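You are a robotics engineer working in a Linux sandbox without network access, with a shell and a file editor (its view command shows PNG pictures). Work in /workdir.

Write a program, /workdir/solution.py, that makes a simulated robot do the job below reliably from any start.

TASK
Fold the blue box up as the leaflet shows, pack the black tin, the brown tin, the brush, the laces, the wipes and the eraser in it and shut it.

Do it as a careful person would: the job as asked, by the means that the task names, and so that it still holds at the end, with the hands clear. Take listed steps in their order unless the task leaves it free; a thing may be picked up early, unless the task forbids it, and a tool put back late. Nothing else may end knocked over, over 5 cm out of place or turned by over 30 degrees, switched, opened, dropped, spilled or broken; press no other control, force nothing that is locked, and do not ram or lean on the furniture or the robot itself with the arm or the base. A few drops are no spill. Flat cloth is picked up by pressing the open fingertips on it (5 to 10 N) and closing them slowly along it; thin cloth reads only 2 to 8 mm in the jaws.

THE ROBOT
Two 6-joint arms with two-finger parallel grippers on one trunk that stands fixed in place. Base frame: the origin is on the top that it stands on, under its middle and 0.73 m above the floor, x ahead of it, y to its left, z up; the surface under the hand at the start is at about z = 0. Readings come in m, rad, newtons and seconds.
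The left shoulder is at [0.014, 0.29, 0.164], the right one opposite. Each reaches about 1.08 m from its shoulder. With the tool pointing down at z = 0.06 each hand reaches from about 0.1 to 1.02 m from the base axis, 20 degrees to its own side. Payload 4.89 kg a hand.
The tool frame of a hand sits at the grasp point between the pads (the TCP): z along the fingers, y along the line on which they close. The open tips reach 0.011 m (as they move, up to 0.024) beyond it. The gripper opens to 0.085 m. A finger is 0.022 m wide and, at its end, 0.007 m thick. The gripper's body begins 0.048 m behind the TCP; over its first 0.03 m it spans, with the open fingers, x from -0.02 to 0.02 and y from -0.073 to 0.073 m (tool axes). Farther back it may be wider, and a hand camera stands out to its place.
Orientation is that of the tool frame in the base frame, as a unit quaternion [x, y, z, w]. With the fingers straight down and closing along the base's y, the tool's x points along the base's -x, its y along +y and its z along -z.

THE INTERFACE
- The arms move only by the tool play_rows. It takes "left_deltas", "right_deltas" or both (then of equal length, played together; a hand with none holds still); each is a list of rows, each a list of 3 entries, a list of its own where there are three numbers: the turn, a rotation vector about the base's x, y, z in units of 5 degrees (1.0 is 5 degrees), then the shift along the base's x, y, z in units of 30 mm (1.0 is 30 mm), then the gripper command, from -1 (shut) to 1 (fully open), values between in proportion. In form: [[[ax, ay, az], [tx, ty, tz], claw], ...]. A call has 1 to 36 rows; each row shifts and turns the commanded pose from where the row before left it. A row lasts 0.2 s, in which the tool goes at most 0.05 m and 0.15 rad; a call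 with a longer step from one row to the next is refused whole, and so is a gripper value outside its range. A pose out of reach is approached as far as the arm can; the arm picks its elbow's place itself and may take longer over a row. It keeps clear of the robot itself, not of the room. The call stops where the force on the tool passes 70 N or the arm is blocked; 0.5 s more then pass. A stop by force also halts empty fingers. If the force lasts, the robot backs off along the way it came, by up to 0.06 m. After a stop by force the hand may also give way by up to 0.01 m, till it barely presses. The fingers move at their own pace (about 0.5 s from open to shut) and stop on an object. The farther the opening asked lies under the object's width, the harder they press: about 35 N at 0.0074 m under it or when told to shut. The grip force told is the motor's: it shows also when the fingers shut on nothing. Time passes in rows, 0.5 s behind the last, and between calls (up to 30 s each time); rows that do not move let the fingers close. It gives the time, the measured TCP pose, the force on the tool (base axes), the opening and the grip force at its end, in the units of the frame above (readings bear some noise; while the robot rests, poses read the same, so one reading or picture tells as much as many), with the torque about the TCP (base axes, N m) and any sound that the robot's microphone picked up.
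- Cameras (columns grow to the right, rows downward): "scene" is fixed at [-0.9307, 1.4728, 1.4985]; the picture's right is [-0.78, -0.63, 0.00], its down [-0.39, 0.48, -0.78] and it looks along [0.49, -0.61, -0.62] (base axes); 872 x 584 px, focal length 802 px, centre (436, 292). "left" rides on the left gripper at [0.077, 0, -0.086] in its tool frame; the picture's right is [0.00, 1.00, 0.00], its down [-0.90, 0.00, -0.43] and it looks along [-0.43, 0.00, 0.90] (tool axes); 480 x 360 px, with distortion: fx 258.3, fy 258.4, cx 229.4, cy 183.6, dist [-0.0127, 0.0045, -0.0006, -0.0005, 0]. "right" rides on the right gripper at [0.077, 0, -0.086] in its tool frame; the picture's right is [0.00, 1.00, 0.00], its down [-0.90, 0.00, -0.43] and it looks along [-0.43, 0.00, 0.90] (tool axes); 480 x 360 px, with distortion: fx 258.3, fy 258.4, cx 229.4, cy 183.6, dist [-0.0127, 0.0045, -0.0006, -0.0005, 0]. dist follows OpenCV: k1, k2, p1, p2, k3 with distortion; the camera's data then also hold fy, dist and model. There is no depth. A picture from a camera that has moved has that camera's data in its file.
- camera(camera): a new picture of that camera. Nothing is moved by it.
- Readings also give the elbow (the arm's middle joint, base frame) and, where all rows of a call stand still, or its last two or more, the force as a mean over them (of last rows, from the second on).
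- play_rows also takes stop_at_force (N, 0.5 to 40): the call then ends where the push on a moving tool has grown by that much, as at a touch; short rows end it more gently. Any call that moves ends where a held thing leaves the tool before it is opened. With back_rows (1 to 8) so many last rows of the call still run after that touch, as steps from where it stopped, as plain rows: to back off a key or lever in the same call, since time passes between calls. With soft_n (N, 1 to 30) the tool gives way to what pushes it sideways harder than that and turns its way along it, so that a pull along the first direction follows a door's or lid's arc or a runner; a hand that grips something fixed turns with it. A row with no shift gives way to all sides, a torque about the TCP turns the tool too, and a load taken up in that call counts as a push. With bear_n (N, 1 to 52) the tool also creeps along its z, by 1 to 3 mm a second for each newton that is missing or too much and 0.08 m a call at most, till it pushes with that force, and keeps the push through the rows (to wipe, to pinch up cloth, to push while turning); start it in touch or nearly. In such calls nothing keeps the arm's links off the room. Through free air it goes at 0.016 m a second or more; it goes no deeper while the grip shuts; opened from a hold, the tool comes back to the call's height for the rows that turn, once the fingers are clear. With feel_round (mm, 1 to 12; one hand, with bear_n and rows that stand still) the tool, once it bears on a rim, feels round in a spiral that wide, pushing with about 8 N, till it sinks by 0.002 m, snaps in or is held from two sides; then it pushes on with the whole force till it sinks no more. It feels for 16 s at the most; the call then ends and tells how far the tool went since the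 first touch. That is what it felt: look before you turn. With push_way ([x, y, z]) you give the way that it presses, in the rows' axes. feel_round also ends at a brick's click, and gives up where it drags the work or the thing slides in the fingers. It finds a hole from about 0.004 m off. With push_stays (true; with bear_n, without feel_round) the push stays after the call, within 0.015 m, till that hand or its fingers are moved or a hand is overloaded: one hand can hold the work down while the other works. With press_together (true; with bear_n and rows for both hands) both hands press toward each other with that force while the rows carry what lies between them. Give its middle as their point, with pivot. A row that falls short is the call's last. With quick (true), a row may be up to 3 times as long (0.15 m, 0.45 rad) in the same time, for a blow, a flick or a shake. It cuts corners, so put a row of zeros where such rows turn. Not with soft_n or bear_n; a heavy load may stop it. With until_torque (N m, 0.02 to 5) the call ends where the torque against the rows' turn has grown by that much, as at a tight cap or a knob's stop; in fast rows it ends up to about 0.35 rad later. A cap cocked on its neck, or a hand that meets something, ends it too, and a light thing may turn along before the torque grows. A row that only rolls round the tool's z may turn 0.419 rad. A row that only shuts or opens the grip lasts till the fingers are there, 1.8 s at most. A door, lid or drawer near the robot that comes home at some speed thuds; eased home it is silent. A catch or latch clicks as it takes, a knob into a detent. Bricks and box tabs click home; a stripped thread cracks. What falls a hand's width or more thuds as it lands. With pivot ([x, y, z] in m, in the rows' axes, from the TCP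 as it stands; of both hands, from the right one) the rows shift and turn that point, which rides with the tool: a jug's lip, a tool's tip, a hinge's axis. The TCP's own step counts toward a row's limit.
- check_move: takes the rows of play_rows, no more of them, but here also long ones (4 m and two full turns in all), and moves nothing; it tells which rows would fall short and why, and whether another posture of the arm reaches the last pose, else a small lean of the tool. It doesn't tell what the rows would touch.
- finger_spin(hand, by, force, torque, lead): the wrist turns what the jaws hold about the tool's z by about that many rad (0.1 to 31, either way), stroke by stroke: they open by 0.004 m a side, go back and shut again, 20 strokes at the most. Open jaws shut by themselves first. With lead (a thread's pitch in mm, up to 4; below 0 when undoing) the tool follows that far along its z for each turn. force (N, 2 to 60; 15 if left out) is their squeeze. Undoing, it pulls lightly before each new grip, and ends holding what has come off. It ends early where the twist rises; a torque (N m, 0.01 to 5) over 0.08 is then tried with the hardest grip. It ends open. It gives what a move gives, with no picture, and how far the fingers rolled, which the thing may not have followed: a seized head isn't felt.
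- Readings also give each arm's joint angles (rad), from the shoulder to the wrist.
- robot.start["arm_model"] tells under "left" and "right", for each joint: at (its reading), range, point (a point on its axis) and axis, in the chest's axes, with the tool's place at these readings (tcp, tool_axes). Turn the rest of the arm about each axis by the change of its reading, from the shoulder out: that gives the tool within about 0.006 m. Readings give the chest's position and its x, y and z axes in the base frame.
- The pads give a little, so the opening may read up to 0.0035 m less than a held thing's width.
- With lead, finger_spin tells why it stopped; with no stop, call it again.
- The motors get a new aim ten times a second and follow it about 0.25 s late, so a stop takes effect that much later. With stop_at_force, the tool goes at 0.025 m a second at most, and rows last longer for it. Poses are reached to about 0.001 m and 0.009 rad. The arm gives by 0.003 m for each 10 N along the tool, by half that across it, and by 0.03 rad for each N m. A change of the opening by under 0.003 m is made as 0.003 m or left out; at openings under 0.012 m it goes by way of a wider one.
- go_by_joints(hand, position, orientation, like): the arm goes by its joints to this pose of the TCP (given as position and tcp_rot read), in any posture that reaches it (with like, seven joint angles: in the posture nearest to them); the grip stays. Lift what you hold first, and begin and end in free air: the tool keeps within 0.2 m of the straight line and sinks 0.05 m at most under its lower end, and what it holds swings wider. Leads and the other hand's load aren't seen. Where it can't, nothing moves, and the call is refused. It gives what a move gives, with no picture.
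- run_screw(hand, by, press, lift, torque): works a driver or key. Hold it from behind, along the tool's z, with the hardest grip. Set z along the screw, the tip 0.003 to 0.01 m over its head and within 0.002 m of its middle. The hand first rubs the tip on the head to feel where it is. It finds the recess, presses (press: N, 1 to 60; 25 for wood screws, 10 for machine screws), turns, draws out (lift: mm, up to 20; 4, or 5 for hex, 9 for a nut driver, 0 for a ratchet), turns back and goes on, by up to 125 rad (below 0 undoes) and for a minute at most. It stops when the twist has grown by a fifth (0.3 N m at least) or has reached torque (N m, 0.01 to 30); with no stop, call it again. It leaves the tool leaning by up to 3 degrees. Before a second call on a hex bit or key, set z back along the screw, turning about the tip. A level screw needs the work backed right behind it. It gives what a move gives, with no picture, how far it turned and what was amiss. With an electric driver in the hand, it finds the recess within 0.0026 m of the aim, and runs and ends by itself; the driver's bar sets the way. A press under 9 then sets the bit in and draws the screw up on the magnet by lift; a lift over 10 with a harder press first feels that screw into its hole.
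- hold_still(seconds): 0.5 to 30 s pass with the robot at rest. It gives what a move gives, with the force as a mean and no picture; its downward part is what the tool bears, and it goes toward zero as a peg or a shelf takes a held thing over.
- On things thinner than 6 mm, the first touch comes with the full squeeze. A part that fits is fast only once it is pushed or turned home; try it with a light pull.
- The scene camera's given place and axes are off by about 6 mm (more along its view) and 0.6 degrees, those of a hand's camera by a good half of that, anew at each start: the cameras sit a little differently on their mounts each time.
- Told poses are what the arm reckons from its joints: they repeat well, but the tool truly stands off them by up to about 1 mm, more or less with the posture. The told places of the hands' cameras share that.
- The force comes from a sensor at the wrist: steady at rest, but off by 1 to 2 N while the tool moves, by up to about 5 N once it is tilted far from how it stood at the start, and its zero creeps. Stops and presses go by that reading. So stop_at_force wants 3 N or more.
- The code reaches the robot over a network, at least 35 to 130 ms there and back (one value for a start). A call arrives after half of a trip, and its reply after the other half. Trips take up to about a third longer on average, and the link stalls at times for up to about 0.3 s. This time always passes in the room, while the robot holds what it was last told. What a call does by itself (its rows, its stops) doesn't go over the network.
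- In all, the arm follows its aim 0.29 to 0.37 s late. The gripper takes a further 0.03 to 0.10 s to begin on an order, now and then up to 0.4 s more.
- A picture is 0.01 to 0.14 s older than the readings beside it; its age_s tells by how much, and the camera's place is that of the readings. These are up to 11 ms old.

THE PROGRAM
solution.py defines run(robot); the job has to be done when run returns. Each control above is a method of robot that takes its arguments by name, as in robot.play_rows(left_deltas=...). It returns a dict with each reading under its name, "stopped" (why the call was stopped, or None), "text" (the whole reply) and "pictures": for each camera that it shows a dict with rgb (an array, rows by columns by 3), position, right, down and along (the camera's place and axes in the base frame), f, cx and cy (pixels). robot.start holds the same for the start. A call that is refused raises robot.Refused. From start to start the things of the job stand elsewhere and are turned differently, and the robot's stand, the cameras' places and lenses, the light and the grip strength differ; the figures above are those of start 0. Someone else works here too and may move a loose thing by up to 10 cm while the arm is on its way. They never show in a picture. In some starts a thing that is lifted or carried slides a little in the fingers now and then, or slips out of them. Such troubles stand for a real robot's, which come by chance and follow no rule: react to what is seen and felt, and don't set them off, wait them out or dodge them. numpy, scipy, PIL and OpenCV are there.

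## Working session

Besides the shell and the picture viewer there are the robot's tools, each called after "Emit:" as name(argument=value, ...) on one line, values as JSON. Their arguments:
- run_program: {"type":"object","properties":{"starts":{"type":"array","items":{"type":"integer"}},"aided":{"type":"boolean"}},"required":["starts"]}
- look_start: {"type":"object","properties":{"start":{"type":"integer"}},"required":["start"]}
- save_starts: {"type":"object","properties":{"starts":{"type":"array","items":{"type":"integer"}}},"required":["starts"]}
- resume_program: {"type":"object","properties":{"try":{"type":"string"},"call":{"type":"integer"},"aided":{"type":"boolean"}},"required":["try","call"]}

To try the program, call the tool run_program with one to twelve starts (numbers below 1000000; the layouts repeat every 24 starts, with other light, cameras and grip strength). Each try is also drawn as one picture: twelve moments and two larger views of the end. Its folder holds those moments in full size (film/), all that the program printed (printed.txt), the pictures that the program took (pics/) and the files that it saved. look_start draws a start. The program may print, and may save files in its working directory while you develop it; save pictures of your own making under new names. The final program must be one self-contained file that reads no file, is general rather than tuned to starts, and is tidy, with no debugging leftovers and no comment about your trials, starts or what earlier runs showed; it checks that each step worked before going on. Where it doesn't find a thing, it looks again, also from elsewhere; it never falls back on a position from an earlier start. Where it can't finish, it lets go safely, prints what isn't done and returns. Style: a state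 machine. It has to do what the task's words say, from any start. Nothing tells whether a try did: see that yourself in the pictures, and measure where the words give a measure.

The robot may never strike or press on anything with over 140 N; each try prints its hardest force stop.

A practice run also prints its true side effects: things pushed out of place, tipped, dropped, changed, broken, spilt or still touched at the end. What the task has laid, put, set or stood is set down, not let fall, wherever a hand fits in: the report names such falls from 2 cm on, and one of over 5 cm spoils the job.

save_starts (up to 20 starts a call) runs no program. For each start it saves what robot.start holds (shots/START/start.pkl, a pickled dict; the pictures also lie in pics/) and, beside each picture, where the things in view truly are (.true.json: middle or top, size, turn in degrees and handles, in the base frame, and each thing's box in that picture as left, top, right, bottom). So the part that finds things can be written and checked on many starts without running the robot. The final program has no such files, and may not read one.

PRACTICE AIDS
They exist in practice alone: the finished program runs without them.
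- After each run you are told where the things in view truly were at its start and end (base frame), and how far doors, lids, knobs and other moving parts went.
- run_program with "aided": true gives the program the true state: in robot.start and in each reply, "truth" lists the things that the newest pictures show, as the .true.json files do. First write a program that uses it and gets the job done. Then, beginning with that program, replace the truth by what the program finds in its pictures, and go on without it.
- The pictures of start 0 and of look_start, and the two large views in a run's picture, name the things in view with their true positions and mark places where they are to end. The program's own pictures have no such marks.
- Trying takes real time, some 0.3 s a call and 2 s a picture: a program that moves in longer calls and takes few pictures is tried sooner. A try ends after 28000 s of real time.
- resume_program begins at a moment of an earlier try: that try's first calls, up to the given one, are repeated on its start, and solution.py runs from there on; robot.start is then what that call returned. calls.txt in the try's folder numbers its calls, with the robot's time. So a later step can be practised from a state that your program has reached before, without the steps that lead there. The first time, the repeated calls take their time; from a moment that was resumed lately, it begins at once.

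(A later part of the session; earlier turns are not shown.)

View /workdir/runs/079_start102/film.png

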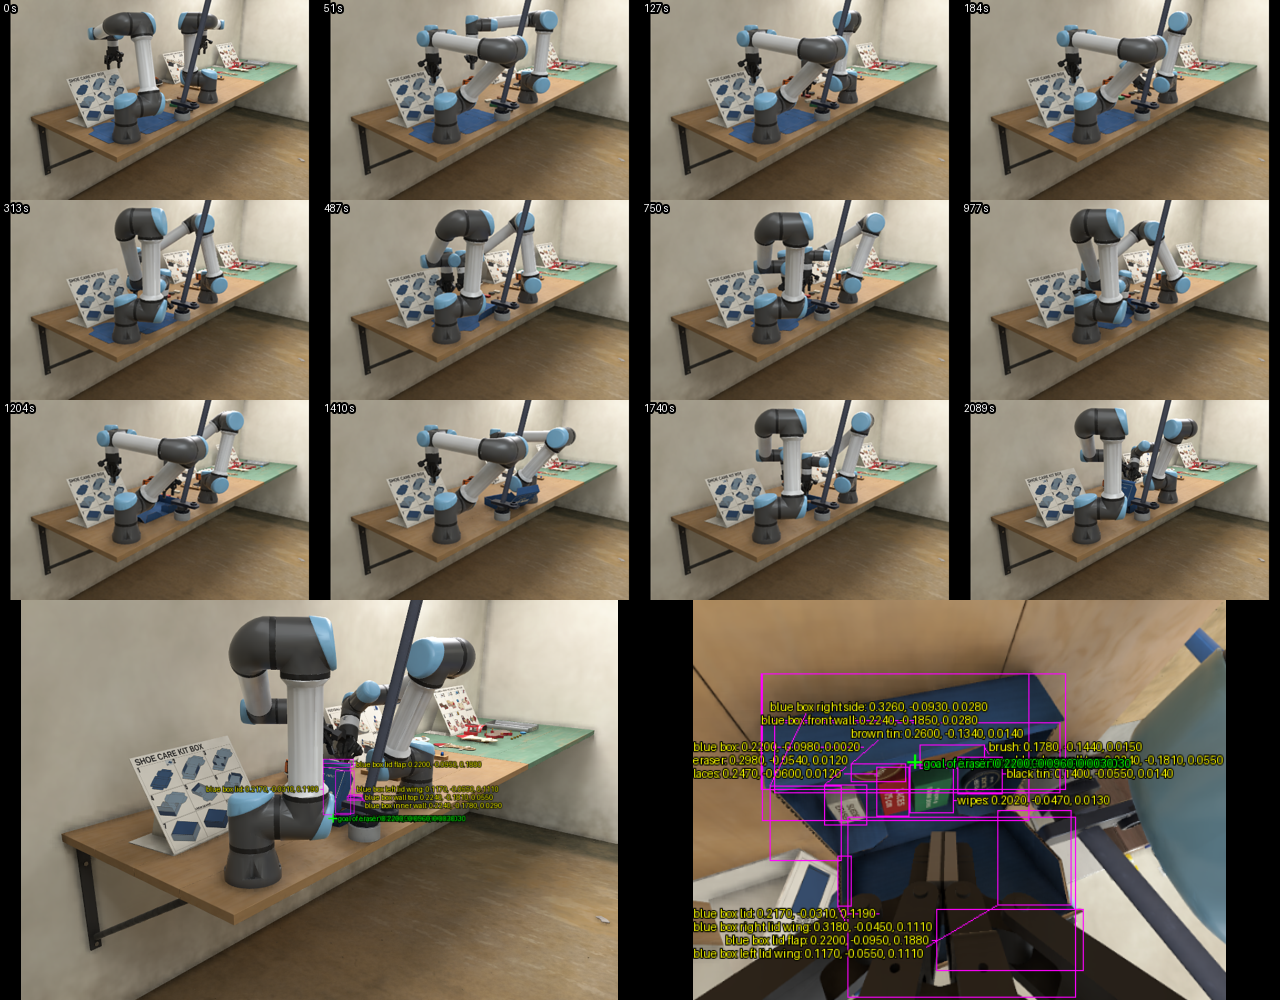

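```bash
cd /workdir && ls runs/079_start102/film && grep -n "" runs/079_start102/calls.txt | sed -n '640,800p' | cut -c1-170
```

```text
00_0s.png
01_51s.png
02_127s.png
03_184s.png
04_313s.png
05_487s.png
06_750s.png
07_977s.png
08_1204s.png
09_1410s.png
10_1740s.png
11_2089s.png
640:640 1260.9 s check_move
641:641 1262.1 s play_rows
642:642 1264.3 s play_rows
643:643 1266.0 s play_rows
644:644 1267.2 s play_rows
645:645 1267.3 s check_move
646:646 1271.1 s play_rows
647:647 1275.2 s play_rows
648:648 1276.9 s play_rows
649:649 1278.5 s play_rows
650:650 1280.2 s play_rows
651:651 1280.3 s camera
652:652 1280.8 s check_move
653:653 1283.6 s play_rows
654:654 1283.7 s camera
655:655 1284.0 s check_move
656:656 1285.3 s play_rows
657:657 1287.3 s play_rows
658:658 1288.9 s play_rows
659:659 1290.1 s play_rows
660:660 1290.3 s check_move
661:661 1294.1 s play_rows
662:662 1298.1 s play_rows
663:663 1299.8 s play_rows
664:664 1301.4 s play_rows
665:665 1303.0 s play_rows
666:666 1303.1 s camera
667:667 1303.6 s check_move
668:668 1307.6 s play_rows
669:669 1307.7 s camera
670:670 1308.0 s check_move
671:671 1309.3 s play_rows
672:672 1311.5 s play_rows
673:673 1313.3 s play_rows
674:674 1314.5 s play_rows
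675:675 1314.9 s check_move
676:676 1318.9 s play_rows
677:677 1323.0 s play_rows
678:678 1324.6 s play_rows
679:679 1326.3 s play_rows
680:680 1327.9 s play_rows
681:681 1328.0 s camera
682:682 1328.5 s check_move
683:683 1334.6 s play_rows
684:684 1334.7 s check_move
685:685 1339.4 s play_rows
686:686 1339.5 s camera
687:687 1339.6 s camera
688:688 1341.5 s play_rows
689:689 1343.9 s play_rows
690:690 1345.5 s play_rows
691:691 1347.2 s play_rows
692:692 1351.0 s play_rows
693:693 1353.0 s play_rows
694:694 1356.8 s play_rows
695:695 1359.2 s play_rows
696:696 1360.7 s play_rows
697:697 1363.1 s play_rows
698:698 1365.2 s play_rows
699:699 1369.2 s play_rows
700:700 1372.8 s hold_still
701:701 1374.8 s play_rows
702:702 1376.7 s play_rows
703:703 1377.7 s play_rows
704:704 1380.9 s play_rows
705:705 1384.9 s play_rows
706:706 1387.3 s play_rows
707:707 1389.0 s play_rows
708:708 1392.6 s play_rows
709:709 1394.1 s play_rows
710:710 1395.5 s play_rows
711:711 1396.6 s hold_still
712:712 1398.8 s play_rows
713:713 1399.0 s check_move
714:714 1401.6 s play_rows
715:715 1401.9 s check_move
716:716 1406.5 s play_rows
717:717 1406.7 s camera
718:718 1406.8 s check_move
719:719 1410.1 s play_rows
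720:720 1410.2 s check_move
721:721 1412.8 s play_rows
722:722 1413.0 s camera
723:723 1418.1 s check_move
724:724 1422.1 s play_rows
725:725 1422.3 s check_move
726:726 1426.5 s play_rows
727:727 1426.6 s camera
728:728 1426.9 s check_move
729:729 1431.1 s play_rows
730:730 1431.4 s check_move
731:731 1438.6 s play_rows
732:732 1438.8 s camera
733:733 1456.5 s check_move
734:734 1459.9 s play_rows
735:735 1460.0 s camera
736:736 1461.6 s play_rows
737:737 1464.0 s play_rows
738:738 1465.9 s play_rows
739:739 1470.3 s play_rows
740:740 1471.9 s play_rows
741:741 1473.1 s play_rows
742:742 1473.4 s check_move
743:743 1476.2 s play_rows
744:744 1476.4 s check_move
745:745 1479.8 s play_rows
746:746 1479.9 s camera
747:747 1480.1 s check_move
748:748 1483.5 s play_rows
749:749 1483.9 s check_move
750:750 1486.3 s play_rows
751:751 1486.4 s camera
752:752 1487.5 s check_move
753:753 1492.2 s play_rows
754:754 1492.3 s check_move
755:755 1496.5 s play_rows
756:756 1496.7 s camera
757:757 1496.8 s camera
758:758 1498.7 s play_rows
759:759 1501.1 s play_rows
760:760 1503.0 s play_rows
761:761 1504.6 s play_rows
762:762 1508.2 s play_rows
763:763 1510.2 s play_rows
764:764 1513.8 s play_rows
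765:765 1516.3 s play_rows
766:766 1517.7 s play_rows
767:767 1520.2 s play_rows
768:768 1526.4 s play_rows
769:769 1530.4 s play_rows
770:770 1534.0 s hold_still
771:771 1536.0 s play_rows
772:772 1537.9 s play_rows
773:773 1538.9 s play_rows
774:774 1541.9 s play_rows
775:775 1546.0 s play_rows
776:776 1548.4 s play_rows
777:777 1550.0 s play_rows
778:778 1553.4 s play_rows
779:779 1555.5 s play_rows
780:780 1558.0 s play_rows
781:781 1559.8 s play_rows
782:782 1563.8 s play_rows
783:783 1567.8 s play_rows
784:784 1570.5 s play_rows
785:785 1572.9 s play_rows
786:786 1574.3 s play_rows
787:787 1577.1 s play_rows
788:788 1582.7 s hold_still
789:789 1584.0 s play_rows
790:790 1584.1 s check_move
791:791 1586.3 s play_rows
792:792 1586.5 s check_move
793:793 1591.7 s play_rows
794:794 1592.0 s camera
795:795 1592.2 s check_move
796:796 1595.7 s play_rows
797:797 1595.8 s check_move
798:798 1598.2 s play_rows
799:799 1598.3 s camera
800:800 1604.5 s hold_still
```

```bash
cd /workdir && sed -n 1,420p src/d_plans.py
```

```text
# ---------------------------------------------------------------------------------------------
# The hands' work on the box. Each piece is a procedure that runs on the robot or as a rehearsal.
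# Creases spring back, so they are bent well beyond their angle and kept there for a while.

ENOUGH, LEAST = 0.01, 0.003
ABOVE = 0.1
SET_TIME = 8.0
GENTLE = 0.007
SIDE_GIVE = 0.0003


class Rehearsal:
    """Stands in for the robot, and notes the poses that a piece of work goes through."""

    def __init__(self):
        self.aim, self.moments = {}, []

    def go(self, step=None, rest=None, guard=None, **ways):
        ways = {hand: [way] if isinstance(way, Pose) else list(way) for hand, way in ways.items()}
        count = max(map(len, ways.values()))
        for leg in {0, count // 2, count - 1} if count > 3 else range(count):
            self.aim = {**self.aim, **{hand: way[min(leg, len(way) - 1)] for hand, way in ways.items()}}
            self.moments.append(self.aim)
        self.aim = {**self.aim, **{hand: way[-1] for hand, way in ways.items()}}

    approach = go

    def travel(self, hand, pose):
        self.go(**{hand: pose})

    def grip(self, hand, width):
        self.go(**{hand: self.aim[hand].opened(width)})

    def bear(self, hand, pose, _):
        self.go(**{hand: pose})

    def heard(self, _):
        return True

    def measured(self, hand):
        return self.aim[hand]

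    def opening(self, hand):
        return self.aim[hand].width

    def force(self, hand):
        return np.zeros(3)

    def ignore(self, *_):
        pass

    sync = wait = require = ignore


def rehearse(work, box):
    rehearsal = Rehearsal()
    work(rehearsal, box)
    return rehearsal.moments


def facing(hand, box, degrees):
    """A hand's yaw, given against the box, within the range of its last joint."""
    middle = 45 if hand == "B" else -45
    return box.yaw + middle + wrap(degrees - middle)


def lift_off(rig, hand):
    rig.go(**{hand: rig.aim[hand].at_height(ABOVE)})


def hold_down(rig, hand, pose, brace=(0.0, 0.0, 0.0)):
    """Press the card onto the table with both fingertips, with no sideways force but that to brace it with."""
    rig.go(**{hand: pose.at_height(0.015)})
    rig.sync(hand)
    free, down = rig.force(hand), pose.at_height(-0.01)
    rig.go(**{hand: down}, step=0.006, rest=1)
    push = rig.force(hand) - free
    rig.require(push[2] > 10, "the card is not held down")
    rig.go(**{hand: down.shifted(SIDE_GIVE * (push + brace) * (1, 1, 0))}, rest=1)


def pinch(rig, hand, pose, shut=0.0):
    """Come down over a wall and shut the fingers on it. A hard grip would lift the front wall's tabs."""
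    rig.go(**{hand: pose.backed(0.04)})
    rig.sync(hand)
    rig.go(**{hand: pose}, step=0.015, guard=20)
    rig.grip(hand, shut)
    rig.require(0.001 < rig.opening(hand) - shut < 0.006, "the card is not in the fingers")


def let_go(rig, hand, width):
    rig.grip(hand, width)
    back = rig.aim[hand].backed(0.04)
    rig.go(**{hand: [back, back.at_height(max(ABOVE, back.point[2]))]})


def pusher(hand, box, hinge, outward):
    """Poses of the shut fingers, by their face toward a hinge: out from it, height and lean."""
    yaw = facing(hand, box, hinge.yaw - box.yaw + 180 * outward)
    return lambda out, height, lean=0.0: Pose(hinge.at(out, 0.0, height), yaw, hinge.way(0) * lean, 0.0,
                                              (-FINGER_HALF if outward else FINGER_HALF, 0.0))


@dataclass(frozen=True)
class Crease:
    """How to bend a flat panel: its length, how hard (m) and how far its edge is prised up, and
    at what radius and to what angle it is then pushed."""
    panel: str
    length: float
    squeeze: float
    prised: int
    radius: float
    top: float


def prise(rig, hand, at, crease):
    """Press on the edge of a flat panel and take it up along its arc, till a finger fits under it."""
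    start, radius = crease.length + 0.006, crease.length - crease.squeeze
    rig.go(**{hand: at(start, 0.007, -3)})
    rig.sync(hand)
    rig.go(**{hand: at(start, 0.0025, -3)}, step=0.003)
    rig.go(**{hand: at(start, -0.0012, -3)}, step=0.0005, rest=1)
    table = rig.measured(hand).point[2]
    rig.require(table < 0.0022, "the finger stands on the card")
    rig.go(**{hand: [at(start, table + 0.0006, -3), at(radius, table + 0.0006, -3)]}, step=0.003)
    way = [arc(radius, angle) for angle in range(5, crease.prised + 1, 5)]
    rig.go(**{hand: [at(out, up + table - 0.001, -3) for out, up in way]}, step=0.01)
    rig.wait(2.0)
    rig.go(**{hand: [at(start, way[-1][1] + 0.004, -3), at(start, 0.004, -3)]}, step=0.01)


def fold_panel(rig, box, crease, hand, along, outward, depth, aside, twist, lean):
    """One hand holds the card down while the other turns a flat panel up and over."""
    panel, holder = PANELS[crease.panel], other(hand)
    hinge = box.frame(*panel.hinge, panel.out)
    at = pusher(hand, box, hinge.frame(0.0, along), outward)
    hold = Pose(hinge.at(-depth, aside, ABOVE), facing(holder, box, panel.out + twist), hinge.way(180) * lean, 0.06)
    rig.approach(**{holder: hold, hand: at(crease.length + 0.006, ABOVE, -3)})
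    hold_down(rig, holder, hold, 4.0 * hinge.way(0))
    prise(rig, hand, at, crease)
    edge = [arc(crease.length, angle) for angle in range(20, 81, 10)]
    rig.go(**{hand: [at(out + CARD / 2, max(0.004, up - 0.014)) for out, up in edge]}, step=0.01)
    way = [at(crease.radius * c + CARD / 2 * s, crease.radius * s + CARD / 2 * (1 - c))
           for c, s in (arc(1.0, angle) for angle in np.linspace(90, crease.top, 7))]
    rig.go(**{hand: way}, step=0.01)
    rig.wait(SET_TIME)
    clear = crease.length * (0.5 if crease.top > 120 else 0.9)
    rig.go(**{hand: way[::-1] + [at(clear, crease.length - 0.012), at(clear, ABOVE)]}, step=0.02)
    lift_off(rig, holder)


def panel_folds(crease, alongs, depths, offs=(0.0, 0.03, -0.03)):
    return [partial(fold_panel, crease=crease, hand=hand, along=along, outward=outward, depth=depth, aside=along + off,
                    twist=twist, lean=lean)
            for twist, lean in ((0, 10), (180, 10), (0, -6)) for off in offs for depth in depths
            for along in alongs for outward in (True, False) for hand in "AB"]


def side_folds(panel):
    return panel_folds(Crease(panel, 0.053, 0.006, 40, 0.0395, 138), (0.0, 0.03, -0.03, 0.055, -0.055, 0.068, -0.068),
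                       (0.157, 0.19, 0.23, 0.13))


def wing_folds(panel, along):
    return panel_folds(Crease(panel, 0.045, 0.006, 40, 0.033, 160), (0.0, along), (0.142, 0.17))


def inner_wall_folds():
    return panel_folds(Crease("wall top", 0.0577, 0.0047, 50, 0.041, 106), (0.0, 0.025, -0.025, 0.088),
                       (0.185, 0.155, 0.13, 0.11), (0.0, 0.03, -0.03, -0.05))


def flap_folds():
    return panel_folds(Crease("flap", 0.045, 0.006, 40, 0.033, 104), (-0.03, -0.055, 0.0), (0.128, 0.15))


def side_pinch(hand, box, sx, y, lean=0.0, flip=0, slant=8.0):
    """The open hand over a side wall that slants outward."""
    yaw = facing(hand, box, (90 if hand == "B" else -90) + flip)
    return Pose(box.at(sx * (FLOOR_X + 0.0005 * slant), y, 0.03), yaw,
                box.way(0) * slant * sx + box.way(90) * lean, 0.04)


def front_pinch(hand, box, x, flip=0):
    """The open hand over the finished front wall."""
    return Pose(box.at(x, -0.083, 0.035), facing(hand, box, flip), width=0.03)


def inner_pinch(hand, box, x, flip=0):
    """The open hand over the inner wall, while the front wall still lies flat."""
    return Pose(box.at(x, -0.146, 0.029), facing(hand, box, flip), width=0.075)


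def fold_ear(rig, box, sx, sy, lean, away):
    """One hand keeps the side wall upright while the other turns its ear in."""
    hand, top = ("A", 157) if sy > 0 else ("B", 152)
    holder = other(hand)

    def at(angle, gap=0.0):
        c, s = arc(1.0, angle)
        off = CARD / 2 + gap + 0.013 * abs(c) + FINGER_HALF * abs(s)
        return Pose(box.at(sx * (0.111 - 0.036 * s + off * c), sy * (0.0835 + 0.036 * c + off * s), 0.028),
                    box.yaw - 90 * sy, box.way(90) * sy * lean * max(0.0, angle - 60) / 90)

    hold = side_pinch(holder, box, sx, -sy * 0.055, -sy * away)
    rig.approach(**{holder: hold.backed(0.07), hand: at(0, 0.012).at_height(ABOVE)})
    pinch(rig, holder, hold)
    for start in (0, -20, -40):
        rig.go(**{hand: at(start, 0.012).at_height(0.065)})
        with suppress(Bump):
            rig.go(**{hand: at(start, 0.012)}, step=0.015, guard=12)
            break
    else:
        raise Trouble("the fingers do not get behind the ear")
    rig.sync(hand)
    rig.go(**{hand: [at(a) for a in np.linspace(start, top, 12)]}, step=0.012)
    rig.wait(SET_TIME)
    rig.go(**{hand: [at(a) for a in np.linspace(top, 75, 5)] + [at(75).at_height(ABOVE)]}, step=0.02)
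    let_go(rig, holder, hold.width)


def ear_folds(sx, sy):
    return [partial(fold_ear, sx=sx, sy=sy, lean=lean, away=away)
            for lean, away in ((12, 0), (0, 12), (12, 12), (20, 6))]


def floor_hold(box, x, lean):
    return Pose(box.at(x, 0.048, ABOVE), box.yaw - 90, box.way(90) * lean, 0.03)


def raise_front_wall(rig, box, x, lean):
    """Take the inner wall and lead it along the front wall's arc."""
    def at(angle, z, width=0.0):
        out, up = arc(0.0595, angle)
        return Pose(box.at(x, -FLOOR_Y - out, z + up), box.yaw, width=width)

    hold = floor_hold(box, x, lean)
    rig.approach(A=hold, B=at(0, ABOVE, 0.075))
    hold_down(rig, "A", hold)
    pinch(rig, "B", at(0, 0.029, 0.075))
    rig.go(B=[at(a, 0.017) for a in range(10, 91, 10)], step=0.01)
    rig.wait(SET_TIME)
    rig.grip("B", 0.075)
    rig.go(B=rig.aim["B"].at_height(0.14))
    lift_off(rig, "A")


def lock_front_wall(rig, box, x, lean):
    """Roll the inner wall over the ears, squeeze it to the front wall and press its tabs home."""
    def inner(y, z):
        return Pose(box.at(-0.02, y, z), box.yaw, width=0.03, offset=(0.0, 0.015))

    def outer(width):
        return Pose(box.at(-0.02, max(-0.0895, -0.083 - width / 2), 0.017 + width / 2), box.yaw, width=width,
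                    offset=(0.0, -width / 2))

    def on_top(y, z):
        return Pose(box.at(0.075, y, z), box.yaw - 180, box.way(0) * 20)

    def ease(pose):
        """The creases yield slowly: go on only when they have followed."""
        rig.go(B=pose, step=0.002, rest=2)
        for _ in range(5):
            if rig.force("B")[2] > 12 or rig.opening("B") > pose.width + 0.004:
                rig.wait(1.5)

    def press(y, depth, seconds):
        rig.go(A=on_top(y, 0.066), rest=1)
        rig.sync("A")
        rig.bear("A", on_top(y, 0.057), depth * (UP + 0.17 * box.way(0)))
        rig.wait(seconds)
        rig.go(A=on_top(y, 0.066), step=0.01)

    hold = floor_hold(box, x, lean)
    rig.approach(A=hold, B=inner(-0.165, 0.14))
    hold_down(rig, "A", hold)
    rig.go(B=inner(-0.165, 0.085))
    rig.sync("B")
    rig.go(B=[inner(-0.1, 0.088), inner(-0.075, 0.088), inner(-0.064, 0.078), inner(-0.061, 0.066)], step=0.008)
    for z in (0.058, 0.051, 0.044, 0.038, 0.032):
        ease(inner(-0.061, z))
    for width in (0.026, 0.022, 0.018, 0.014, GENTLE):
        ease(outer(width))
    rig.require(rig.opening("B") < 0.012, "the inner wall is not against the front wall")
    lift_off(rig, "A")
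    rig.go(A=[Pose(box.at(0.1, 0.06, ABOVE), box.yaw - 180), on_top(-0.08, ABOVE)])
    for y in (-0.08, -0.078, -0.082):
        press(y, 0.016, 2.0)
        if rig.heard("click"):
            break
        rig.grip("B", 0.0)
        rig.grip("B", GENTLE)
    for y in (-0.0775, -0.0785):
        press(y, 0.019, SET_TIME)
    lift_off(rig, "A")
    rig.require(rig.heard("click"), "the tabs have not clicked home")
    let_go(rig, "B", 0.03)


def front_works(work):
    return [partial(work, x=x, lean=lean) for x in (0.0, 0.025, -0.025) for lean in (14, 22)]


def raise_back_wall(rig, box):
    """Push the back ears in, on which the wall would catch, and lift the wall by the lid's flap."""
    def at_ear(x, y, z):
        return Pose(box.at(x, y, z), box.yaw, offset=(0.0, -0.013))

    def flap(angle, width=0.0):
        lean = min(angle, 40)
        return Pose(box.at(0.0, FLOOR_Y + arc(0.2175, angle)[0] - arc(0.025, lean)[1],
                           CARD / 2 + arc(0.2175, angle)[1] + arc(0.025, lean)[0]), box.yaw, box.way(-90) * lean, width)

    for x in (0.066, -0.066):
        rig.go(A=[at_ear(x, 0.115, 0.08), at_ear(x, 0.115, 0.035)])
        rig.go(A=[at_ear(x, 0.076, 0.035), at_ear(x, 0.1, 0.035), at_ear(x, 0.1, 0.08)], step=0.008)
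    rig.go(A=[at_ear(0.0, 0.12, 0.15), flap(0, 0.07).at_height(0.15)])
    pinch(rig, "A", flap(0, 0.07))
    rig.go(A=[flap(a) for a in range(5, 76, 5)], step=0.02)
    rig.wait(3.0)
    rig.go(A=[flap(a) for a in range(70, 44, -5)], step=0.02)
    rig.grip("A", 0.07)
    rig.go(A=rig.aim["A"].backed(0.04))


def shut_lid(rig, box, tilt, raised, short):
    """Push the lid over, tuck the flap in and press the lid down. A lid that is bent is short of its full reach."""
    def behind(y, z):
        return Pose(box.at(0.0, y, z), box.yaw, box.way(0) * tilt, offset=(0.0, -0.013))

    def on_lid(angle, along, width=0.0):
        c, s = arc(1.0, angle)
        return Pose(box.at(0.0, FLOOR_Y - along * s + 0.002 * c, 0.0545 + along * c + 0.002 * s), box.yaw,
                    box.way(90) * np.interp(angle, [0, 10, 70], [0, 20, 33]), width,
                    (0.0, -width / 2 - np.interp(angle, [0, 20, 55], [0.013, 0.009, 0.0])))

    def tucker(y, z):
        return Pose(box.at(0.0, y, z), box.yaw + 90, box.way(-90) * 6 + box.way(0) * tilt, 0.0, (-FINGER_HALF, 0.0))

    hold, along = front_pinch("B", box, 0.04), 0.148 - short
    backstop = tucker(0, 0).but(point=box.at(0.01, -0.0895, 0.03), lean=box.way(-90) * 39 + box.way(0) * 20)
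    rig.approach(B=hold.at_height(ABOVE), A=behind(0.24, 0.26) if raised else behind(0.115, ABOVE))
    pinch(rig, "B", hold, GENTLE)
    if not raised:
        raise_back_wall(rig, box)
    rig.go(A=[behind(0.24, 0.22), behind(0.325, 0.18), behind(0.325, 0.075)])
    edge = [arc(0.2165 - short, angle) for angle in range(25, 91, 5)]
    rig.go(A=[behind(FLOOR_Y + out + 0.002, up - 0.014) for out, up in edge], step=0.02)
    rig.go(A=[on_lid(a, along) for a in range(5, 31, 5)], step=0.02)
    rig.grip("B", hold.width)
    rig.go(B=[hold.at_height(0.07), tucker(-0.125, 0.085)])
    rig.go(B=backstop, step=0.012)
    rig.go(A=[on_lid(a, along) for a in range(35, 71, 5)], step=0.02)
    rig.go(B=tucker(-0.125, 0.075), step=0.02)
    rig.go(A=[on_lid(71, along - width / 2, width) for width in (0.015, 0.03, 0.045, 0.06, 0.075)]
           + [on_lid(73, 0.068, 0.075)], step=0.01, rest=1)
    rig.go(B=[tucker(-0.105, 0.07), tucker(-0.09, 0.066), tucker(-0.078, 0.061), tucker(-0.073, 0.06)],
           step=0.005, rest=2)
    rig.go(A=rig.aim["A"].shifted(-0.014 * UP), B=tucker(-0.078, 0.06), step=0.002, rest=2)
    rig.go(B=[tucker(-0.1, 0.07), tucker(-0.11, 0.11)], step=0.01)
    rig.go(B=[tucker(-0.044, 0.11), tucker(-0.044, 0.085)])
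    rig.go(B=tucker(-0.044, 0.056), step=0.004, rest=2)
    rig.wait(5.0)
    rig.go(A=rig.aim["A"].backed(0.08), B=tucker(-0.044, 0.13))


def lid_works(carton):
    """The ways to shut the lid, from where it stands."""
    raised, short = carton.angle("back wall") > 25, 0.03 * (carton.angle("lid") > 30)
    return [partial(shut_lid, tilt=tilt, raised=raised, short=short) for tilt in (0, 6, 12)]


def drag_box(rig, box, goal, hand, hold, shut):
    """Take the box by a wall and slide it to a place."""
    start = hold(hand, box)
    rig.approach(**{hand: start.backed(0.07)})
    pinch(rig, hand, start, shut)
    rig.go(**{hand: [hold(hand, box.toward(goal, part)).opened(shut) for part in np.linspace(0.125, 1, 8)]},
           step=0.015, rest=1)
    let_go(rig, hand, start.width)


def drags(carton, goal):
    """The ways to slide the box, by the walls that stand."""
    holds = []
    for sx, side in ((1, "far side"), (-1, "near side")):
        if carton.angle(side) > 60:
            slant = 8.0 if carton.angle(side) < 85 else 0.0
            holds += [(partial(side_pinch, sx=sx, y=y, slant=slant), 0.0) for y in (0.0, 0.045, -0.045)]
    if carton.angle("wall top") > 60:
        holds += [(partial(front_pinch, x=x), GENTLE) for x in (0.0, 0.04, -0.04)]
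    if carton.angle("inner wall") > 35 and carton.angle("front wall") < 15:
        holds += [(partial(inner_pinch, x=x), 0.0) for x in (0.0, 0.04, 0.085, -0.04)]
    return [partial(drag_box, goal=goal, hand=hand, hold=partial(hold, flip=flip), shut=shut)
            for hold, shut in holds for flip in (0, 180) for hand in "BA"]


# ---------------------------------------------------------------------------------------------
# Carrying the items.

HOVER = 0.075
KNUCKLE = 0.007
PARK = Place(0.37, -0.37, 0.0)
CLOSE = 0.16


def reaching_gap(room, place, poses, floor):
    """The clearance for hand B's poses at a place, the lowest first. In the box, the balls overstate its knuckles."""
    tips, spare = hand_balls(poses[0])[:4], KNUCKLE * room.encloses(place)
    return min((room.distance(tips[:, :3]) - tips[:, 3]).min(),
               room.least_gap([{"B": pose} for pose in poses], floor - spare) + spare)


@dataclass(frozen=True)
class Grasp:
    """A way for hand B to hold an item: turned against it, and leaning about the closing axis."""
    kind: Kind
    twist: float
```

View /workdir/runs/079_start102/film/09_1410s.png

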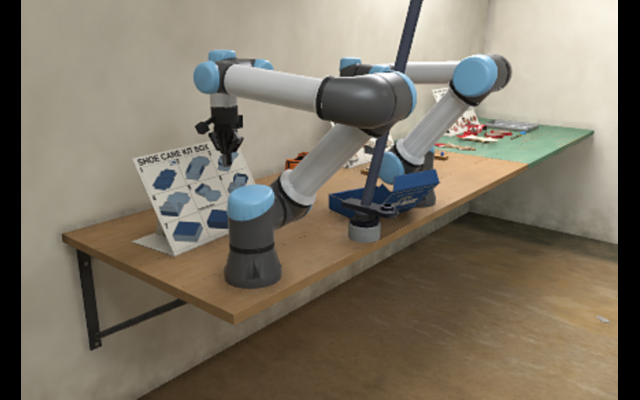

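```bash
cd /workdir && ls runs/079_start102/pics | grep png | awk -F_ '$1>=660' | sort -n | tr '\n' ' '
```

```text
660_right.png 664_right.png 676_right.png 679_right.png 691_right.png 694_right.png 707_right.png 710_right.png 722_right.png 725_right.png 737_right.png 743_right.png 744_left.png 774_left.png 780_right.png 785_left.png 790_right.png 793_right.png 804_left.png 810_right.png 815_right.png 816_left.png 854_left.png 859_right.png 865_left.png 870_right.png 875_right.png 876_left.png 908_left.png 913_right.png 918_left.png 923_right.png 928_right.png 929_left.png 961_left.png 966_right.png 971_left.png 976_right.png 982_right.png 983_left.png 1014_left.png 1019_right.png 1024_left.png 1030_right.png 1035_left.png 1036_right.png 1043_left.png 1048_right.png 1053_left.png 1058_right.png 1061_right.png 1072_left.png 1077_right.png 1082_right.png 1083_left.png 
```

```bash
cd /workdir && cat src/a_rig.py && cat src/f_cell.py
```

```text
"""Fold the blue box up as the leaflet shows, pack the six items in it and shut it.

The job is a state machine (class Job, at the end). It surveys the table with the hand cameras, plans
where the box has to lie for each step, sets aside the items that are in the way, and then goes through
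the steps: sides, ears, front wall with its tabs, the lid's wings and flap, the items, the lid. Each step
is checked by sight or feel. After a trouble the hands let go, look again and take the step up anew.

Lengths are in m, angles in degrees, forces in N.
"""
import copy
import itertools
import math
import re
from collections import Counter
from contextlib import suppress
from dataclasses import astuple, dataclass, field, replace
from enum import Enum
from functools import cache, cached_property, lru_cache, partial

import cv2
import numpy as np
from scipy.spatial.transform import Rotation

UP = np.array([0.0, 0.0, 1.0])
DOWN = np.diag([-1.0, 1.0, -1.0])
OPEN = 0.085
FINGER_HALF = 0.011


class Trouble(Exception):
    """A step did not work out."""


class Bump(Trouble):
    """A hand met something."""


class NoWay(Trouble):
    """A hand finds no free way to a pose."""

    def __init__(self, complaint, **poses):
        super().__init__(complaint)
        self.poses = poses


class Slip(Trouble):
    """A held thing left the fingers."""


def turn(degrees):
    """Rotation about the vertical."""
    c, s = arc(1.0, degrees)
    return np.array([[c, -s, 0.0], [s, c, 0.0], [0.0, 0.0, 1.0]])


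def rotation(vector):
    """Rotation by a rotation vector in degrees."""
    return cv2.Rodrigues(np.radians(np.array(vector, float)))[0]


def arc(radius, degrees):
    return radius * math.cos(math.radians(degrees)), radius * math.sin(math.radians(degrees))


def heading(degrees):
    """Level unit vector."""
    return np.array([*arc(1.0, degrees), 0.0])


def wrap(degrees, period=360.0):
    return (degrees + period / 2) % period - period / 2


def tip_length(width):
    """How far the fingertips reach beyond the TCP at an opening."""
    return float(np.interp(width, [0, 0.02, 0.03, 0.04, 0.05, 0.06, 0.07, 0.078, 0.085],
                           [0.0239, 0.0241, 0.0236, 0.0226, 0.0211, 0.019, 0.0163, 0.0137, 0.011]))


@dataclass(frozen=True, eq=False)
class Pose:
    """A hand's pose, given by a point at its fingertips.

    yaw turns the hand about the vertical (0: camera toward -x), lean tips its body toward a level
    direction (a vector as long as the angle, in degrees), and offset tells where the point lies
    from the middle of the fingertips, along the tool's x and y.
    """
    point: tuple
    yaw: float = 0.0
    lean: tuple = (0.0, 0.0, 0.0)
    width: float = 0.0
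    offset: tuple = (0.0, 0.0)

    @cached_property
    def axes(self):
        return rotation((-self.lean[1], self.lean[0], 0.0)) @ turn(self.yaw) @ DOWN

    @cached_property
    def lever(self):
        return np.array([*self.offset, tip_length(self.width)])

    @cached_property
    def tcp(self):
        return np.array(self.point) - self.axes @ self.lever

    def but(self, **changes):
        return replace(self, **changes)

    def at_height(self, z):
        return self.but(point=(self.point[0], self.point[1], z))

    def shifted(self, by):
        return self.but(point=np.array(self.point) + by)

    def backed(self, distance):
        return self.shifted(-distance * self.axes[:, 2])

    def opened(self, width):
        return self.like(self.but(width=width))

    def like(self, other):
        """The same tool pose, told by the opening and the point of another."""
        return self.but(point=self.tcp + self.axes @ other.lever, width=other.width, offset=other.offset)

    def apart(self, other):
        """How far two tool poses differ, a turn counted at the wrist."""
        return float(np.linalg.norm(self.tcp - other.tcp) + 0.17 * np.abs(self.axes - other.axes).max())

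    def toward(self, other, part):
        def mix(a, b):
            return np.array(a, float) * (1 - part) + np.array(b, float) * part
        return other.but(point=mix(self.point, other.point), yaw=float(mix(self.yaw, other.yaw)),
                         lean=mix(self.lean, other.lean))


class Rig:
    """The two arms, in a frame mirrored so that hand A is on the +y side, where the box's lid lies."""

    def __init__(self, robot):
        self.robot = robot
        self.reply, self.sounds = robot.start, ""
        self.set_sides(False)

    def set_sides(self, mirrored):
        self.mirrored = mirrored
        self.mirror = np.diag([1.0, -1.0 if mirrored else 1.0, 1.0])
        self.side = dict(zip("AB", ("right", "left") if mirrored else ("left", "right")))
        self.aim = {}
        for hand in "AB":
            self.aim[hand] = Pose((0, 0, 0), width=min(OPEN, self.opening(hand)))
            self.sync(hand)

    def note(self, reply):
        self.reply = reply
        self.sounds += reply.get("heard") or ""

    def read(self, hand, name):
        return np.array(self.reply[f"{self.side[hand]}_{name}"], float)

    def opening(self, hand):
        return float(self.read(hand, "grip_width"))

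    def force(self, hand):
        return self.mirror @ self.read(hand, "contact_force")

    def measured(self, hand):
        """Where a hand is, told like the pose that it was last sent to."""
        axes = self.mirror @ Rotation.from_quat(self.read(hand, "tcp_rot")).as_matrix() @ self.mirror
        back = -axes[:, 2]
        level = math.hypot(back[0], back[1])
        lean = np.array([back[0], back[1], 0.0]) * math.degrees(math.atan2(level, back[2])) / max(level, 1e-9)
        flat = Pose((0, 0, 0), 0.0, lean).axes.T @ axes
        joints = self.read(hand, "joint angles")
        rough = math.degrees(joints[0] - joints[6]) * (1 if hand == "B" else -1)
        yaw = rough + wrap(-math.degrees(math.atan2(flat[1, 0], flat[0, 0])) - rough)
        aim = self.aim[hand]
        point = self.mirror @ self.read(hand, "position") + axes @ aim.lever
        return aim.but(point=point, yaw=yaw, lean=lean)

    def sync(self, *hands):
        """Let the next move start from where the hands are."""
        for hand in hands:
            self.aim[hand] = self.measured(hand)

    def steps(self, ways, step, swing):
        """Cut the hands' ways (lists of poses, played together) into steps of one row each."""
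        now = {hand: self.aim[hand] for hand in ways}
        steps = []
        for leg in range(max(len(way) for way in ways.values())):
            goals = {hand: way[min(leg, len(way) - 1)] for hand, way in ways.items()}
            now = {hand: now[hand].like(goals[hand]) for hand in ways}
            count = 1
            for hand, goal in goals.items():
                angle = abs(goal.yaw - now[hand].yaw) + np.linalg.norm(np.subtract(goal.lean, now[hand].lean))
                shift = np.linalg.norm(np.subtract(goal.point, now[hand].point))
                count = max(count, math.ceil(angle / swing), math.ceil(shift / step))
            steps += [{hand: now[hand].toward(goals[hand], (i + 1) / count) for hand in ways} for i in range(count)]
            now = goals
        return steps

    def rows(self, steps):
        rows = {}
        for hand in steps[0]:
            poses = [self.aim[hand]] + [step[hand] for step in steps]
            rows[f"{self.side[hand]}_deltas"] = [
                [(Rotation.from_matrix(self.mirror @ b.axes @ a.axes.T @ self.mirror).as_rotvec(True) / 5).tolist(),
                 (self.mirror @ (b.tcp - a.tcp) / 0.03).tolist(), min(1.0, 2 * b.width / OPEN - 1)]
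                for a, b in zip(poses, poses[1:])]
        return rows

    def go(self, step=0.04, swing=8.0, rest=0, guard=None, carrying=False, **ways):
        """Move the hands through poses.

        step (m) and swing (degrees) are the most for one row, rest is a number of still rows at the
        end, and guard a force at which the move ends with a Bump.
        """
        ways = {hand: [way] if isinstance(way, Pose) else list(way) for hand, way in ways.items()}
        steps = self.steps(ways, step, swing)
        steps += steps[-1:] * rest
        options = {"stop_at_force": guard} if guard else {}
        while steps:
            part, steps = steps[:36], steps[36:]
            self.note(self.robot.play_rows(**self.rows(part), **options))
            self.aim.update(part[-1])
            stopped = self.reply["stopped"]
            if not stopped and "out of reach" in self.reply["text"]:
                self.sync("A", "B")
                raise NoWay("a pose was out of reach", **{hand: self.aim[hand] for hand in ways})
            if stopped:
                self.sync("A", "B")
                row = re.search(r"row (\d+)", stopped)
                if "left the tool" not in stopped:
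                    raise (Bump if "force" in stopped else Trouble)(stopped)
                if carrying or not row:
                    raise Slip(stopped)
                steps = part[int(row.group(1)) - 1:] + steps
                steps = self.steps({hand: [pose] for hand, pose in steps[0].items()}, step, swing) + steps[1:]

    def allows(self, hand, way):
        """Whether the robot finds every pose along a way in reach."""
        steps = self.steps({hand: way}, 0.08, 30.0)
        steps = steps[::-math.ceil(len(steps) / 36)][::-1]
        try:
            return "fall short" not in self.robot.check_move(**self.rows(steps))["text"]
        except self.robot.Refused:
            return False

    def grip(self, hand, width, rest=2, **options):
        """Open or shut a hand where it is."""
        self.go(**{hand: self.aim[hand].opened(width)}, rest=rest, **options)

    def bear(self, hand, pose, give):
        """Press at a pose, by aiming beyond it by as much as the arm is to give."""
        self.go(**{hand: pose.shifted(-give)}, step=0.002, rest=2)

    def heard(self, sound):
        return sound in self.sounds

    def wait(self, seconds):
        self.note(self.robot.hold_still(seconds=seconds))

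    def require(self, condition, complaint):
        if not condition:
            raise Trouble(complaint)


@dataclass(frozen=True)
class Place:
    """A frame on the table."""
    x: float
    y: float
    yaw: float

    @property
    def xy(self):
        return np.array([self.x, self.y])

    def at(self, x, y, z=0.0):
        return np.array([self.x, self.y, 0.0]) + turn(self.yaw) @ (x, y, z)

    def local(self, points):
        return (np.array(points) - (self.x, self.y, 0.0)) @ turn(self.yaw)

    def way(self, degrees):
        return heading(self.yaw + degrees)

    def frame(self, x, y, yaw=0.0):
        """A frame that is given within this one."""
        return Place(*self.at(x, y)[:2], self.yaw + yaw)

    def toward(self, other, part):
        return Place(self.x + part * (other.x - self.x), self.y + part * (other.y - self.y),
                     self.yaw + part * (other.yaw - self.yaw))

    def apart(self, other, lever=0.15):
        """How far two frames differ, a turn counted at the end of a lever."""
        return math.hypot(self.x - other.x, self.y - other.y) + lever * math.radians(abs(self.yaw - other.yaw))


# ---------------------------------------------------------------------------------------------
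# Moving about, looking and carrying.

TABLE = (-0.05, -0.58), (0.56, 0.45)
SURVEY = [("A", (0.13, 0.2), -90, 0.4, 10), ("B", (0.2, -0.15), 90, 0.42, 10), ("A", (0.27, 0.17), -180, 0.44, 5),
          ("B", (0.25, -0.38), 90, 0.46, 20), ("B", (0.15, 0.1), 0, 0.42, 25), ("B", (0.2, 0.05), 180, 0.4, 0)]
SEARCH = [("B", (0.33, -0.38), 90, 0.33), ("B", (0.16, -0.2), 0, 0.33), ("B", (0.36, -0.12), 0, 0.33),
          ("B", (0.03, -0.2), 90, 0.33), ("B", (0.24, -0.48), 45, 0.33)]


class Cell(Rig):
    """The robot among the things on the table."""

    def __init__(self, robot):
        super().__init__(robot)
        self.room = Room()
        self.mounts = {hand: np.zeros(6) for hand in "AB"}
        self.doubted = False

    def doubt(self, condition, complaint):
        """Complain of what a glance shows, unless a closer look has just been taken on its account."""
        self.doubted = not condition and not self.doubted
        self.require(not self.doubted, complaint)

    def is_at(self, hand, pose):
        return self.aim[hand].apart(pose) < 0.007 and self.aim[hand].width == pose.width

    def travel(self, hand, goal, make_way=True):
        """Take a hand through free air to a pose."""
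        if self.is_at(hand, goal):
            return
        room, start = self.room.but(barred=()), self.aim[hand].like(goal)
        still = self.aim[other(hand)]

        def gap_of(way, floor):
            steps = self.steps({hand: way}, 0.025, 12.0)
            return room.least_gap(steps[::3] + steps[1::3] + steps[2::3], floor, still)

        enough = min(0.012, room.gap(still, **{hand: start}), max(room.gap(still, **{hand: goal}), LEAST)) - 0.002
        ways = list(routes(hand, start, goal))
        for _ in range(4):
            way, gap = best_of(ways, gap_of, enough)
            if gap < min(enough - 0.004, LEAST):
                break
            if self.allows(hand, way):
                self.go(**{hand: way}, rest=1, carrying=room.load is not None)
                return self.sync(hand)
            ways = [w for w in ways if w is not way]
        if not make_way:
            raise NoWay(f"the {self.side[hand]} hand finds no free way", **{hand: goal})
        self.step_aside(other(hand), self.steps({hand: ways[0]}, 0.05, 30.0), make_way=False)
        self.travel(hand, goal, make_way=False)

    def step_aside(self, hand, moments, make_way=True):
        """Take a hand to a rest that leaves room for the other hand's poses."""
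        def gap_of(rest, _):
            return min(self.room.gap(poses[other(hand)], **{hand: rest}) for poses in moments)

        rests = [rest.but(width=self.aim[hand].width) for rest in RESTS[hand]]
        self.travel(hand, best_of(rests, gap_of, 0.03)[0], make_way)

    def approach(self, **poses):
        """Bring the hands to where a piece of work begins, and see that the box has stayed."""
        order = sorted(poses, key=lambda hand: -self.room.gap(self.aim[other(hand)], **{hand: poses[hand]}))
        for hands in (order, order[::-1], order):
            with suppress(NoWay):
                for hand in hands:
                    self.travel(hand, poses[hand])
            missed = {hand: pose for hand, pose in poses.items() if not self.is_at(hand, pose)}
            if not missed:
                return self.glance(order)
        raise NoWay("the hands are in each other's way", **missed)

    def glance(self, hands):
        seen = locate_carton([self.picture(hand) for hand in hands], [self.room.carton])
        self.doubt(seen.apart(self.room.carton.place) < 0.011, "the box seems to have moved")

    def perform(self, work, gap):
        """Do a piece of work on the box."""
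        box = self.room.carton.place
        self.require(gap > 0, "the hands have no room")
        moments = rehearse(work, box)
        for hand in "AB":
            if hand not in moments[-1]:
                self.step_aside(hand, moments)
        self.sounds = ""
        work(self, box)

    def picture(self, hand, level=0.0):
        """A view from where a hand is, of things that lie on a level."""
        picture = self.robot.camera(camera=self.side[hand])["pictures"][self.side[hand]]
        view = View(picture, self.mirror, hand, self.mounts[hand], robot_balls(self.aim, hand))
        view.position -= level * UP
        return view

    def look(self, hand, target, yaw, height, tilt=10.0):
        """A view of a point on the table, from about a direction and a height."""
        poses = [sighting(hand, (target[0] + x, target[1] + y), yaw + by, height + up, tilt + more)
                 for by in (0, 30, -30, 60, -60, 90, -90) for up in (0.0, 0.08)
                 for x, y in ((0, 0), (0.04, 0), (0, -0.05), (0, 0.05), (0.04, -0.1), (0.04, 0.1))
                 for more in (0, 14, -14)]
        pose, _ = best_of(poses, lambda p, _: min(self.room.gap(**{hand: p}), sight_gap(hand, p, target)), 0.02)
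        self.step_aside(other(hand), [{hand: pose}])
        self.travel(hand, pose)
        return self.picture(hand)

    def survey(self):
        """Find the box, the leaflet and the items, and the cameras' errors along the way."""
        self.go(**{hand: self.aim[hand].at_height(0.38) for hand in "AB"})
        self.go(A=sighting("A", (0.22, 0.2), 0, 0.52, 22), B=sighting("B", (0.22, -0.2), 0, 0.52, 22), rest=1)
        for _ in range(2):
            views = [self.picture(hand) for hand in "AB"]
            carton = find_carton(views, Carton(Place(0.2, 0.0, 0.0)), range(-180, 180, 4), 0.36)
            if abs(carton.place.yaw) <= 90:
                break
            self.set_sides(not self.mirrored)
        self.room = Room(carton=carton)
        views += [self.look(*sight) for sight in SURVEY]
        carton, share = fit_carton(views, carton, calibrate=True)
        self.require(share > 0.5, "the box is not found")
        self.room = find_items(views, Room(find_leaflet(views), carton), KINDS, (-0.05, -0.5), (0.52, 0.14))

    def search(self, names):
        """Find items: where they were last seen, or else round about there, or else in views of the whole table."""
        last = {name: place for name, place in self.room.items.items() if name in names}
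        self.room, retry = self.room.without(*names), self.room.retry
        askew = 30 * (retry % 3)
        for name, place in last.items():
            if name not in self.room.fallen:
                seen = self.find_near(self.look("B", place.xy, 90 - askew, 0.27), name, place)
                self.room = self.room.having({name: seen} if seen else {})
        for name, place in last.items():
            if name not in self.room.items:
                views = [self.look("B", place.xy, yaw - askew, 0.3) for yaw in (0, 90, 180)]
                self.room = find_items(views, self.room, [name], place.xy - 0.13, place.xy + 0.13, 1.1, tumbled=True)
        missing = [name for name in names if name not in self.room.items]
        if missing:
            sights = SURVEY + SEARCH + [("B", self.room.carton.place.xy, 90, 0.33)]
            views = [self.look(hand, target, yaw - askew, *rest) for hand, target, yaw, *rest in sights]
            self.room = find_items(views, self.room, missing, *TABLE, 1 - 0.06 * retry, tumbled=True)
        self.require(set(names) <= set(self.room.items), "an item is not found")

    def see_box(self, shapes, panel="floor", height=0.33):
        """Look at the box from both ends, with a panel well in view, and note where it lies. Gives the views.

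        The first of the shapes is the one expected.
        """
        box, hinge = shapes[0].place, PANELS[panel].hinge[1]
        self.note_box(shapes[0])
        views = [self.look("A", box.at(0.0, max(0.12, hinge - 0.04)), box.yaw - 90, height),
                 self.look("B", box.at(0.0, min(-0.03, hinge + 0.02)), box.yaw + 90, height)]
        self.note_box(shapes[0].moved(locate_carton(views, shapes)))
        return views

    def note_box(self, carton):
        """Note the box's place; what lies in it has gone along."""
        old, new = self.room.carton.place, carton.place
        inside = {name: new.frame(*old.local(place.at(0, 0))[:2], place.yaw - old.yaw)
                  for name, place in self.room.items.items() if is_packed(self.room, name)}
        self.room = self.room.but(carton=carton).having(inside)

    def find_near(self, view, name, place):
        """Where an item lies that is expected at a place; None if it is not there."""
        def near(spot):
            return find_items([view], self.room, [name], spot.xy - 0.03, spot.xy + 0.03, 0.7).items.get(name)

        seen = near(place)
        if seen and seen.apart(place, 0.0) > 0.02:
            seen = near(seen)
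        return seen and replace(seen, yaw=place.yaw + (0.0 if KINDS[name].round else wrap(seen.yaw - place.yaw, 180)))

    def see_item(self, name, place):
        """Look for an item from where hand B hovers over it."""
        level = self.room.without(name).level(self.room.kinds[name], place)
        return self.find_near(self.picture("B", level), name, place)

    def holds(self):
        grasp = self.room.load
        return grasp is not None and abs(self.opening("B") - grasp.span + 0.001) < 0.005

    def take(self, name, grasp):
        """Pick an item up; gives where it lay."""
        place = self.room.items[name]
        self.travel("B", grasp.around(place).backed(HOVER))
        seen = self.see_item(name, place)
        stayed = bool(seen) and seen.apart(place, 0.03) < 0.012
        self.doubt(stayed, "it seems to have moved")
        place = seen if stayed else place
        around = grasp.around(place).shifted(UP * self.room.without(name).level(grasp.kind, place))
        if not self.allows("B", [around, around.shifted(UP * 0.04)]):
            raise NoWay("it is out of reach", B=around)
        self.go(B=around.backed(0.03))
        self.sync("B")
        self.go(B=around, step=0.005, guard=8)
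        self.grip("B", grasp.span - 0.012)
        self.room = self.room.without(name).but(load=grasp)
        self.require(self.holds(), "it is not in the fingers")
        self.go(B=self.aim["B"].shifted(UP * 0.04), step=0.02, carrying=True)
        return place

    def put(self, name, place):
        """Set the carried item down, and see where it lies."""
        grasp = self.room.load
        level = self.room.level(grasp.kind, place)
        down = grasp.pose(place, level).opened(self.aim["B"].width)
        self.travel("B", down.shifted(UP * (0.07 if level else 0.04)))
        self.require(self.holds(), "it has slipped out")
        try:
            self.go(B=down, step=0.005, guard=6, carrying=True)
        except Bump:
            self.require(self.measured("B").point[2] - down.point[2] < 0.008, "something lies under it")
        self.require(self.holds(), "it has slipped out")
        self.grip("B", grasp.span + 0.005)
        self.room = self.room.but(load=None, fallen=self.room.fallen - {name}).having({name: place})
        self.go(B=self.aim["B"].shifted(UP * HOVER), step=0.02)
        self.grip("B", min(OPEN, grasp.span + 0.03))
        seen = self.see_item(name, place)
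        self.require(seen, "it is not seen where it was set down")
        self.room = self.room.having({name: seen})

    def carry(self, name, grasp, goal):
        """Take an item to a place.

        If it cannot be set down there it goes back; if it is lost, it lies about under the hand.
        """
        start = self.room.items[name]
        self.step_aside("A", [{"B": grasp.pose(start.toward(goal, part), HOVER)} for part in np.linspace(0, 1, 5)])
        try:
            start = self.take(name, grasp)
            self.put(name, goal)
        except Trouble:
            if self.holds():
                with suppress(Trouble):
                    self.go(B=self.aim["B"].at_height(ABOVE), carrying=True)
                    self.put(name, start)
            if self.room.load:
                under = Place(*self.aim["B"].point[:2], 0.0)
                self.room = self.room.having({name: under}).but(fallen=self.room.fallen | {name})
            raise

    def push(self, name, work, spot):
        """Push an item to about a spot, and see where it has gone."""
        self.perform(work, ENOUGH)
        self.room = self.room.having({name: spot})
        self.search([name])

    def let_go_all(self):
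        """Set down what is carried, loosen the fingers and take the hands up."""
        play = 0.012 if self.room.load else 0.05
        if self.holds():
            with suppress(Trouble):
                self.go(B=self.aim["B"].at_height(0.004), step=0.005, guard=6)
        self.room = self.room.but(load=None)
        self.wait(0.5)
        self.sync("A", "B")
        for hand in "AB":
            with suppress(Trouble):
                if self.opening(hand) > self.aim[hand].width + 0.001:
                    self.grip(hand, min(OPEN, self.opening(hand) + play))
                back = self.aim[hand].backed(0.03)
                if back.point[2] < 0.17:
                    self.go(**{hand: [back, back.at_height(max(back.point[2], 0.14))]}, step=0.015)
```

```bash
cd /workdir && cat > /tmp/mont.py <<'EOF'
import sys
from PIL import Image, ImageDraw
d=sys.argv[1]; names=sys.argv[2:]
ims=[Image.open(f"{d}/{n}.png").convert("RGB") for n in names]
w,h=480,360
cols=3
rows=(len(ims)+cols-1)//cols
M=Image.new("RGB",(w*cols,h*rows))
for i,(im,n) in enumerate(zip(ims,names)):
    im=im.resize((w,h)); ImageDraw.Draw(im).text((4,4),n,fill=(255,255,0)); M.paste(im,((i%cols)*w,(i//cols)*h))
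M.save("/tmp/m.png")
EOF
python /tmp/mont.py runs/079_start102/pics 737_right 743_right 744_left 774_left 780_right 785_left 790_right 793_right 804_left 810_right 815_right 816_left; grep -c . runs/079_start102/calls.txt; grep camera runs/079_start102/calls.txt | tail -55 | tr '\n' ';'
```

```text
1045
606 1203.5 s camera;609 1207.4 s camera;621 1227.7 s camera;624 1233.2 s camera;636 1256.9 s camera;639 1260.5 s camera;651 1280.3 s camera;654 1283.7 s camera;666 1303.1 s camera;669 1307.7 s camera;681 1328.0 s camera;686 1339.5 s camera;687 1339.6 s camera;717 1406.7 s camera;722 1413.0 s camera;727 1426.6 s camera;732 1438.8 s camera;735 1460.0 s camera;746 1479.9 s camera;751 1486.4 s camera;756 1496.7 s camera;757 1496.8 s camera;794 1592.0 s camera;799 1598.3 s camera;805 1610.8 s camera;810 1617.2 s camera;815 1628.2 s camera;816 1628.3 s camera;847 1698.3 s camera;852 1704.7 s camera;857 1716.1 s camera;862 1722.7 s camera;867 1733.9 s camera;868 1734.0 s camera;899 1805.0 s camera;904 1811.4 s camera;909 1821.6 s camera;914 1828.2 s camera;919 1839.1 s camera;920 1839.2 s camera;951 1908.7 s camera;956 1915.1 s camera;961 1925.5 s camera;966 1931.8 s camera;971 1942.1 s camera;972 1942.2 s camera;979 1954.2 s camera;984 1960.7 s camera;989 1971.2 s camera;994 1977.8 s camera;997 1986.7 s camera;1008 2008.0 s camera;1013 2014.3 s camera;1018 2025.1 s camera;1019 2025.3 s camera;
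```

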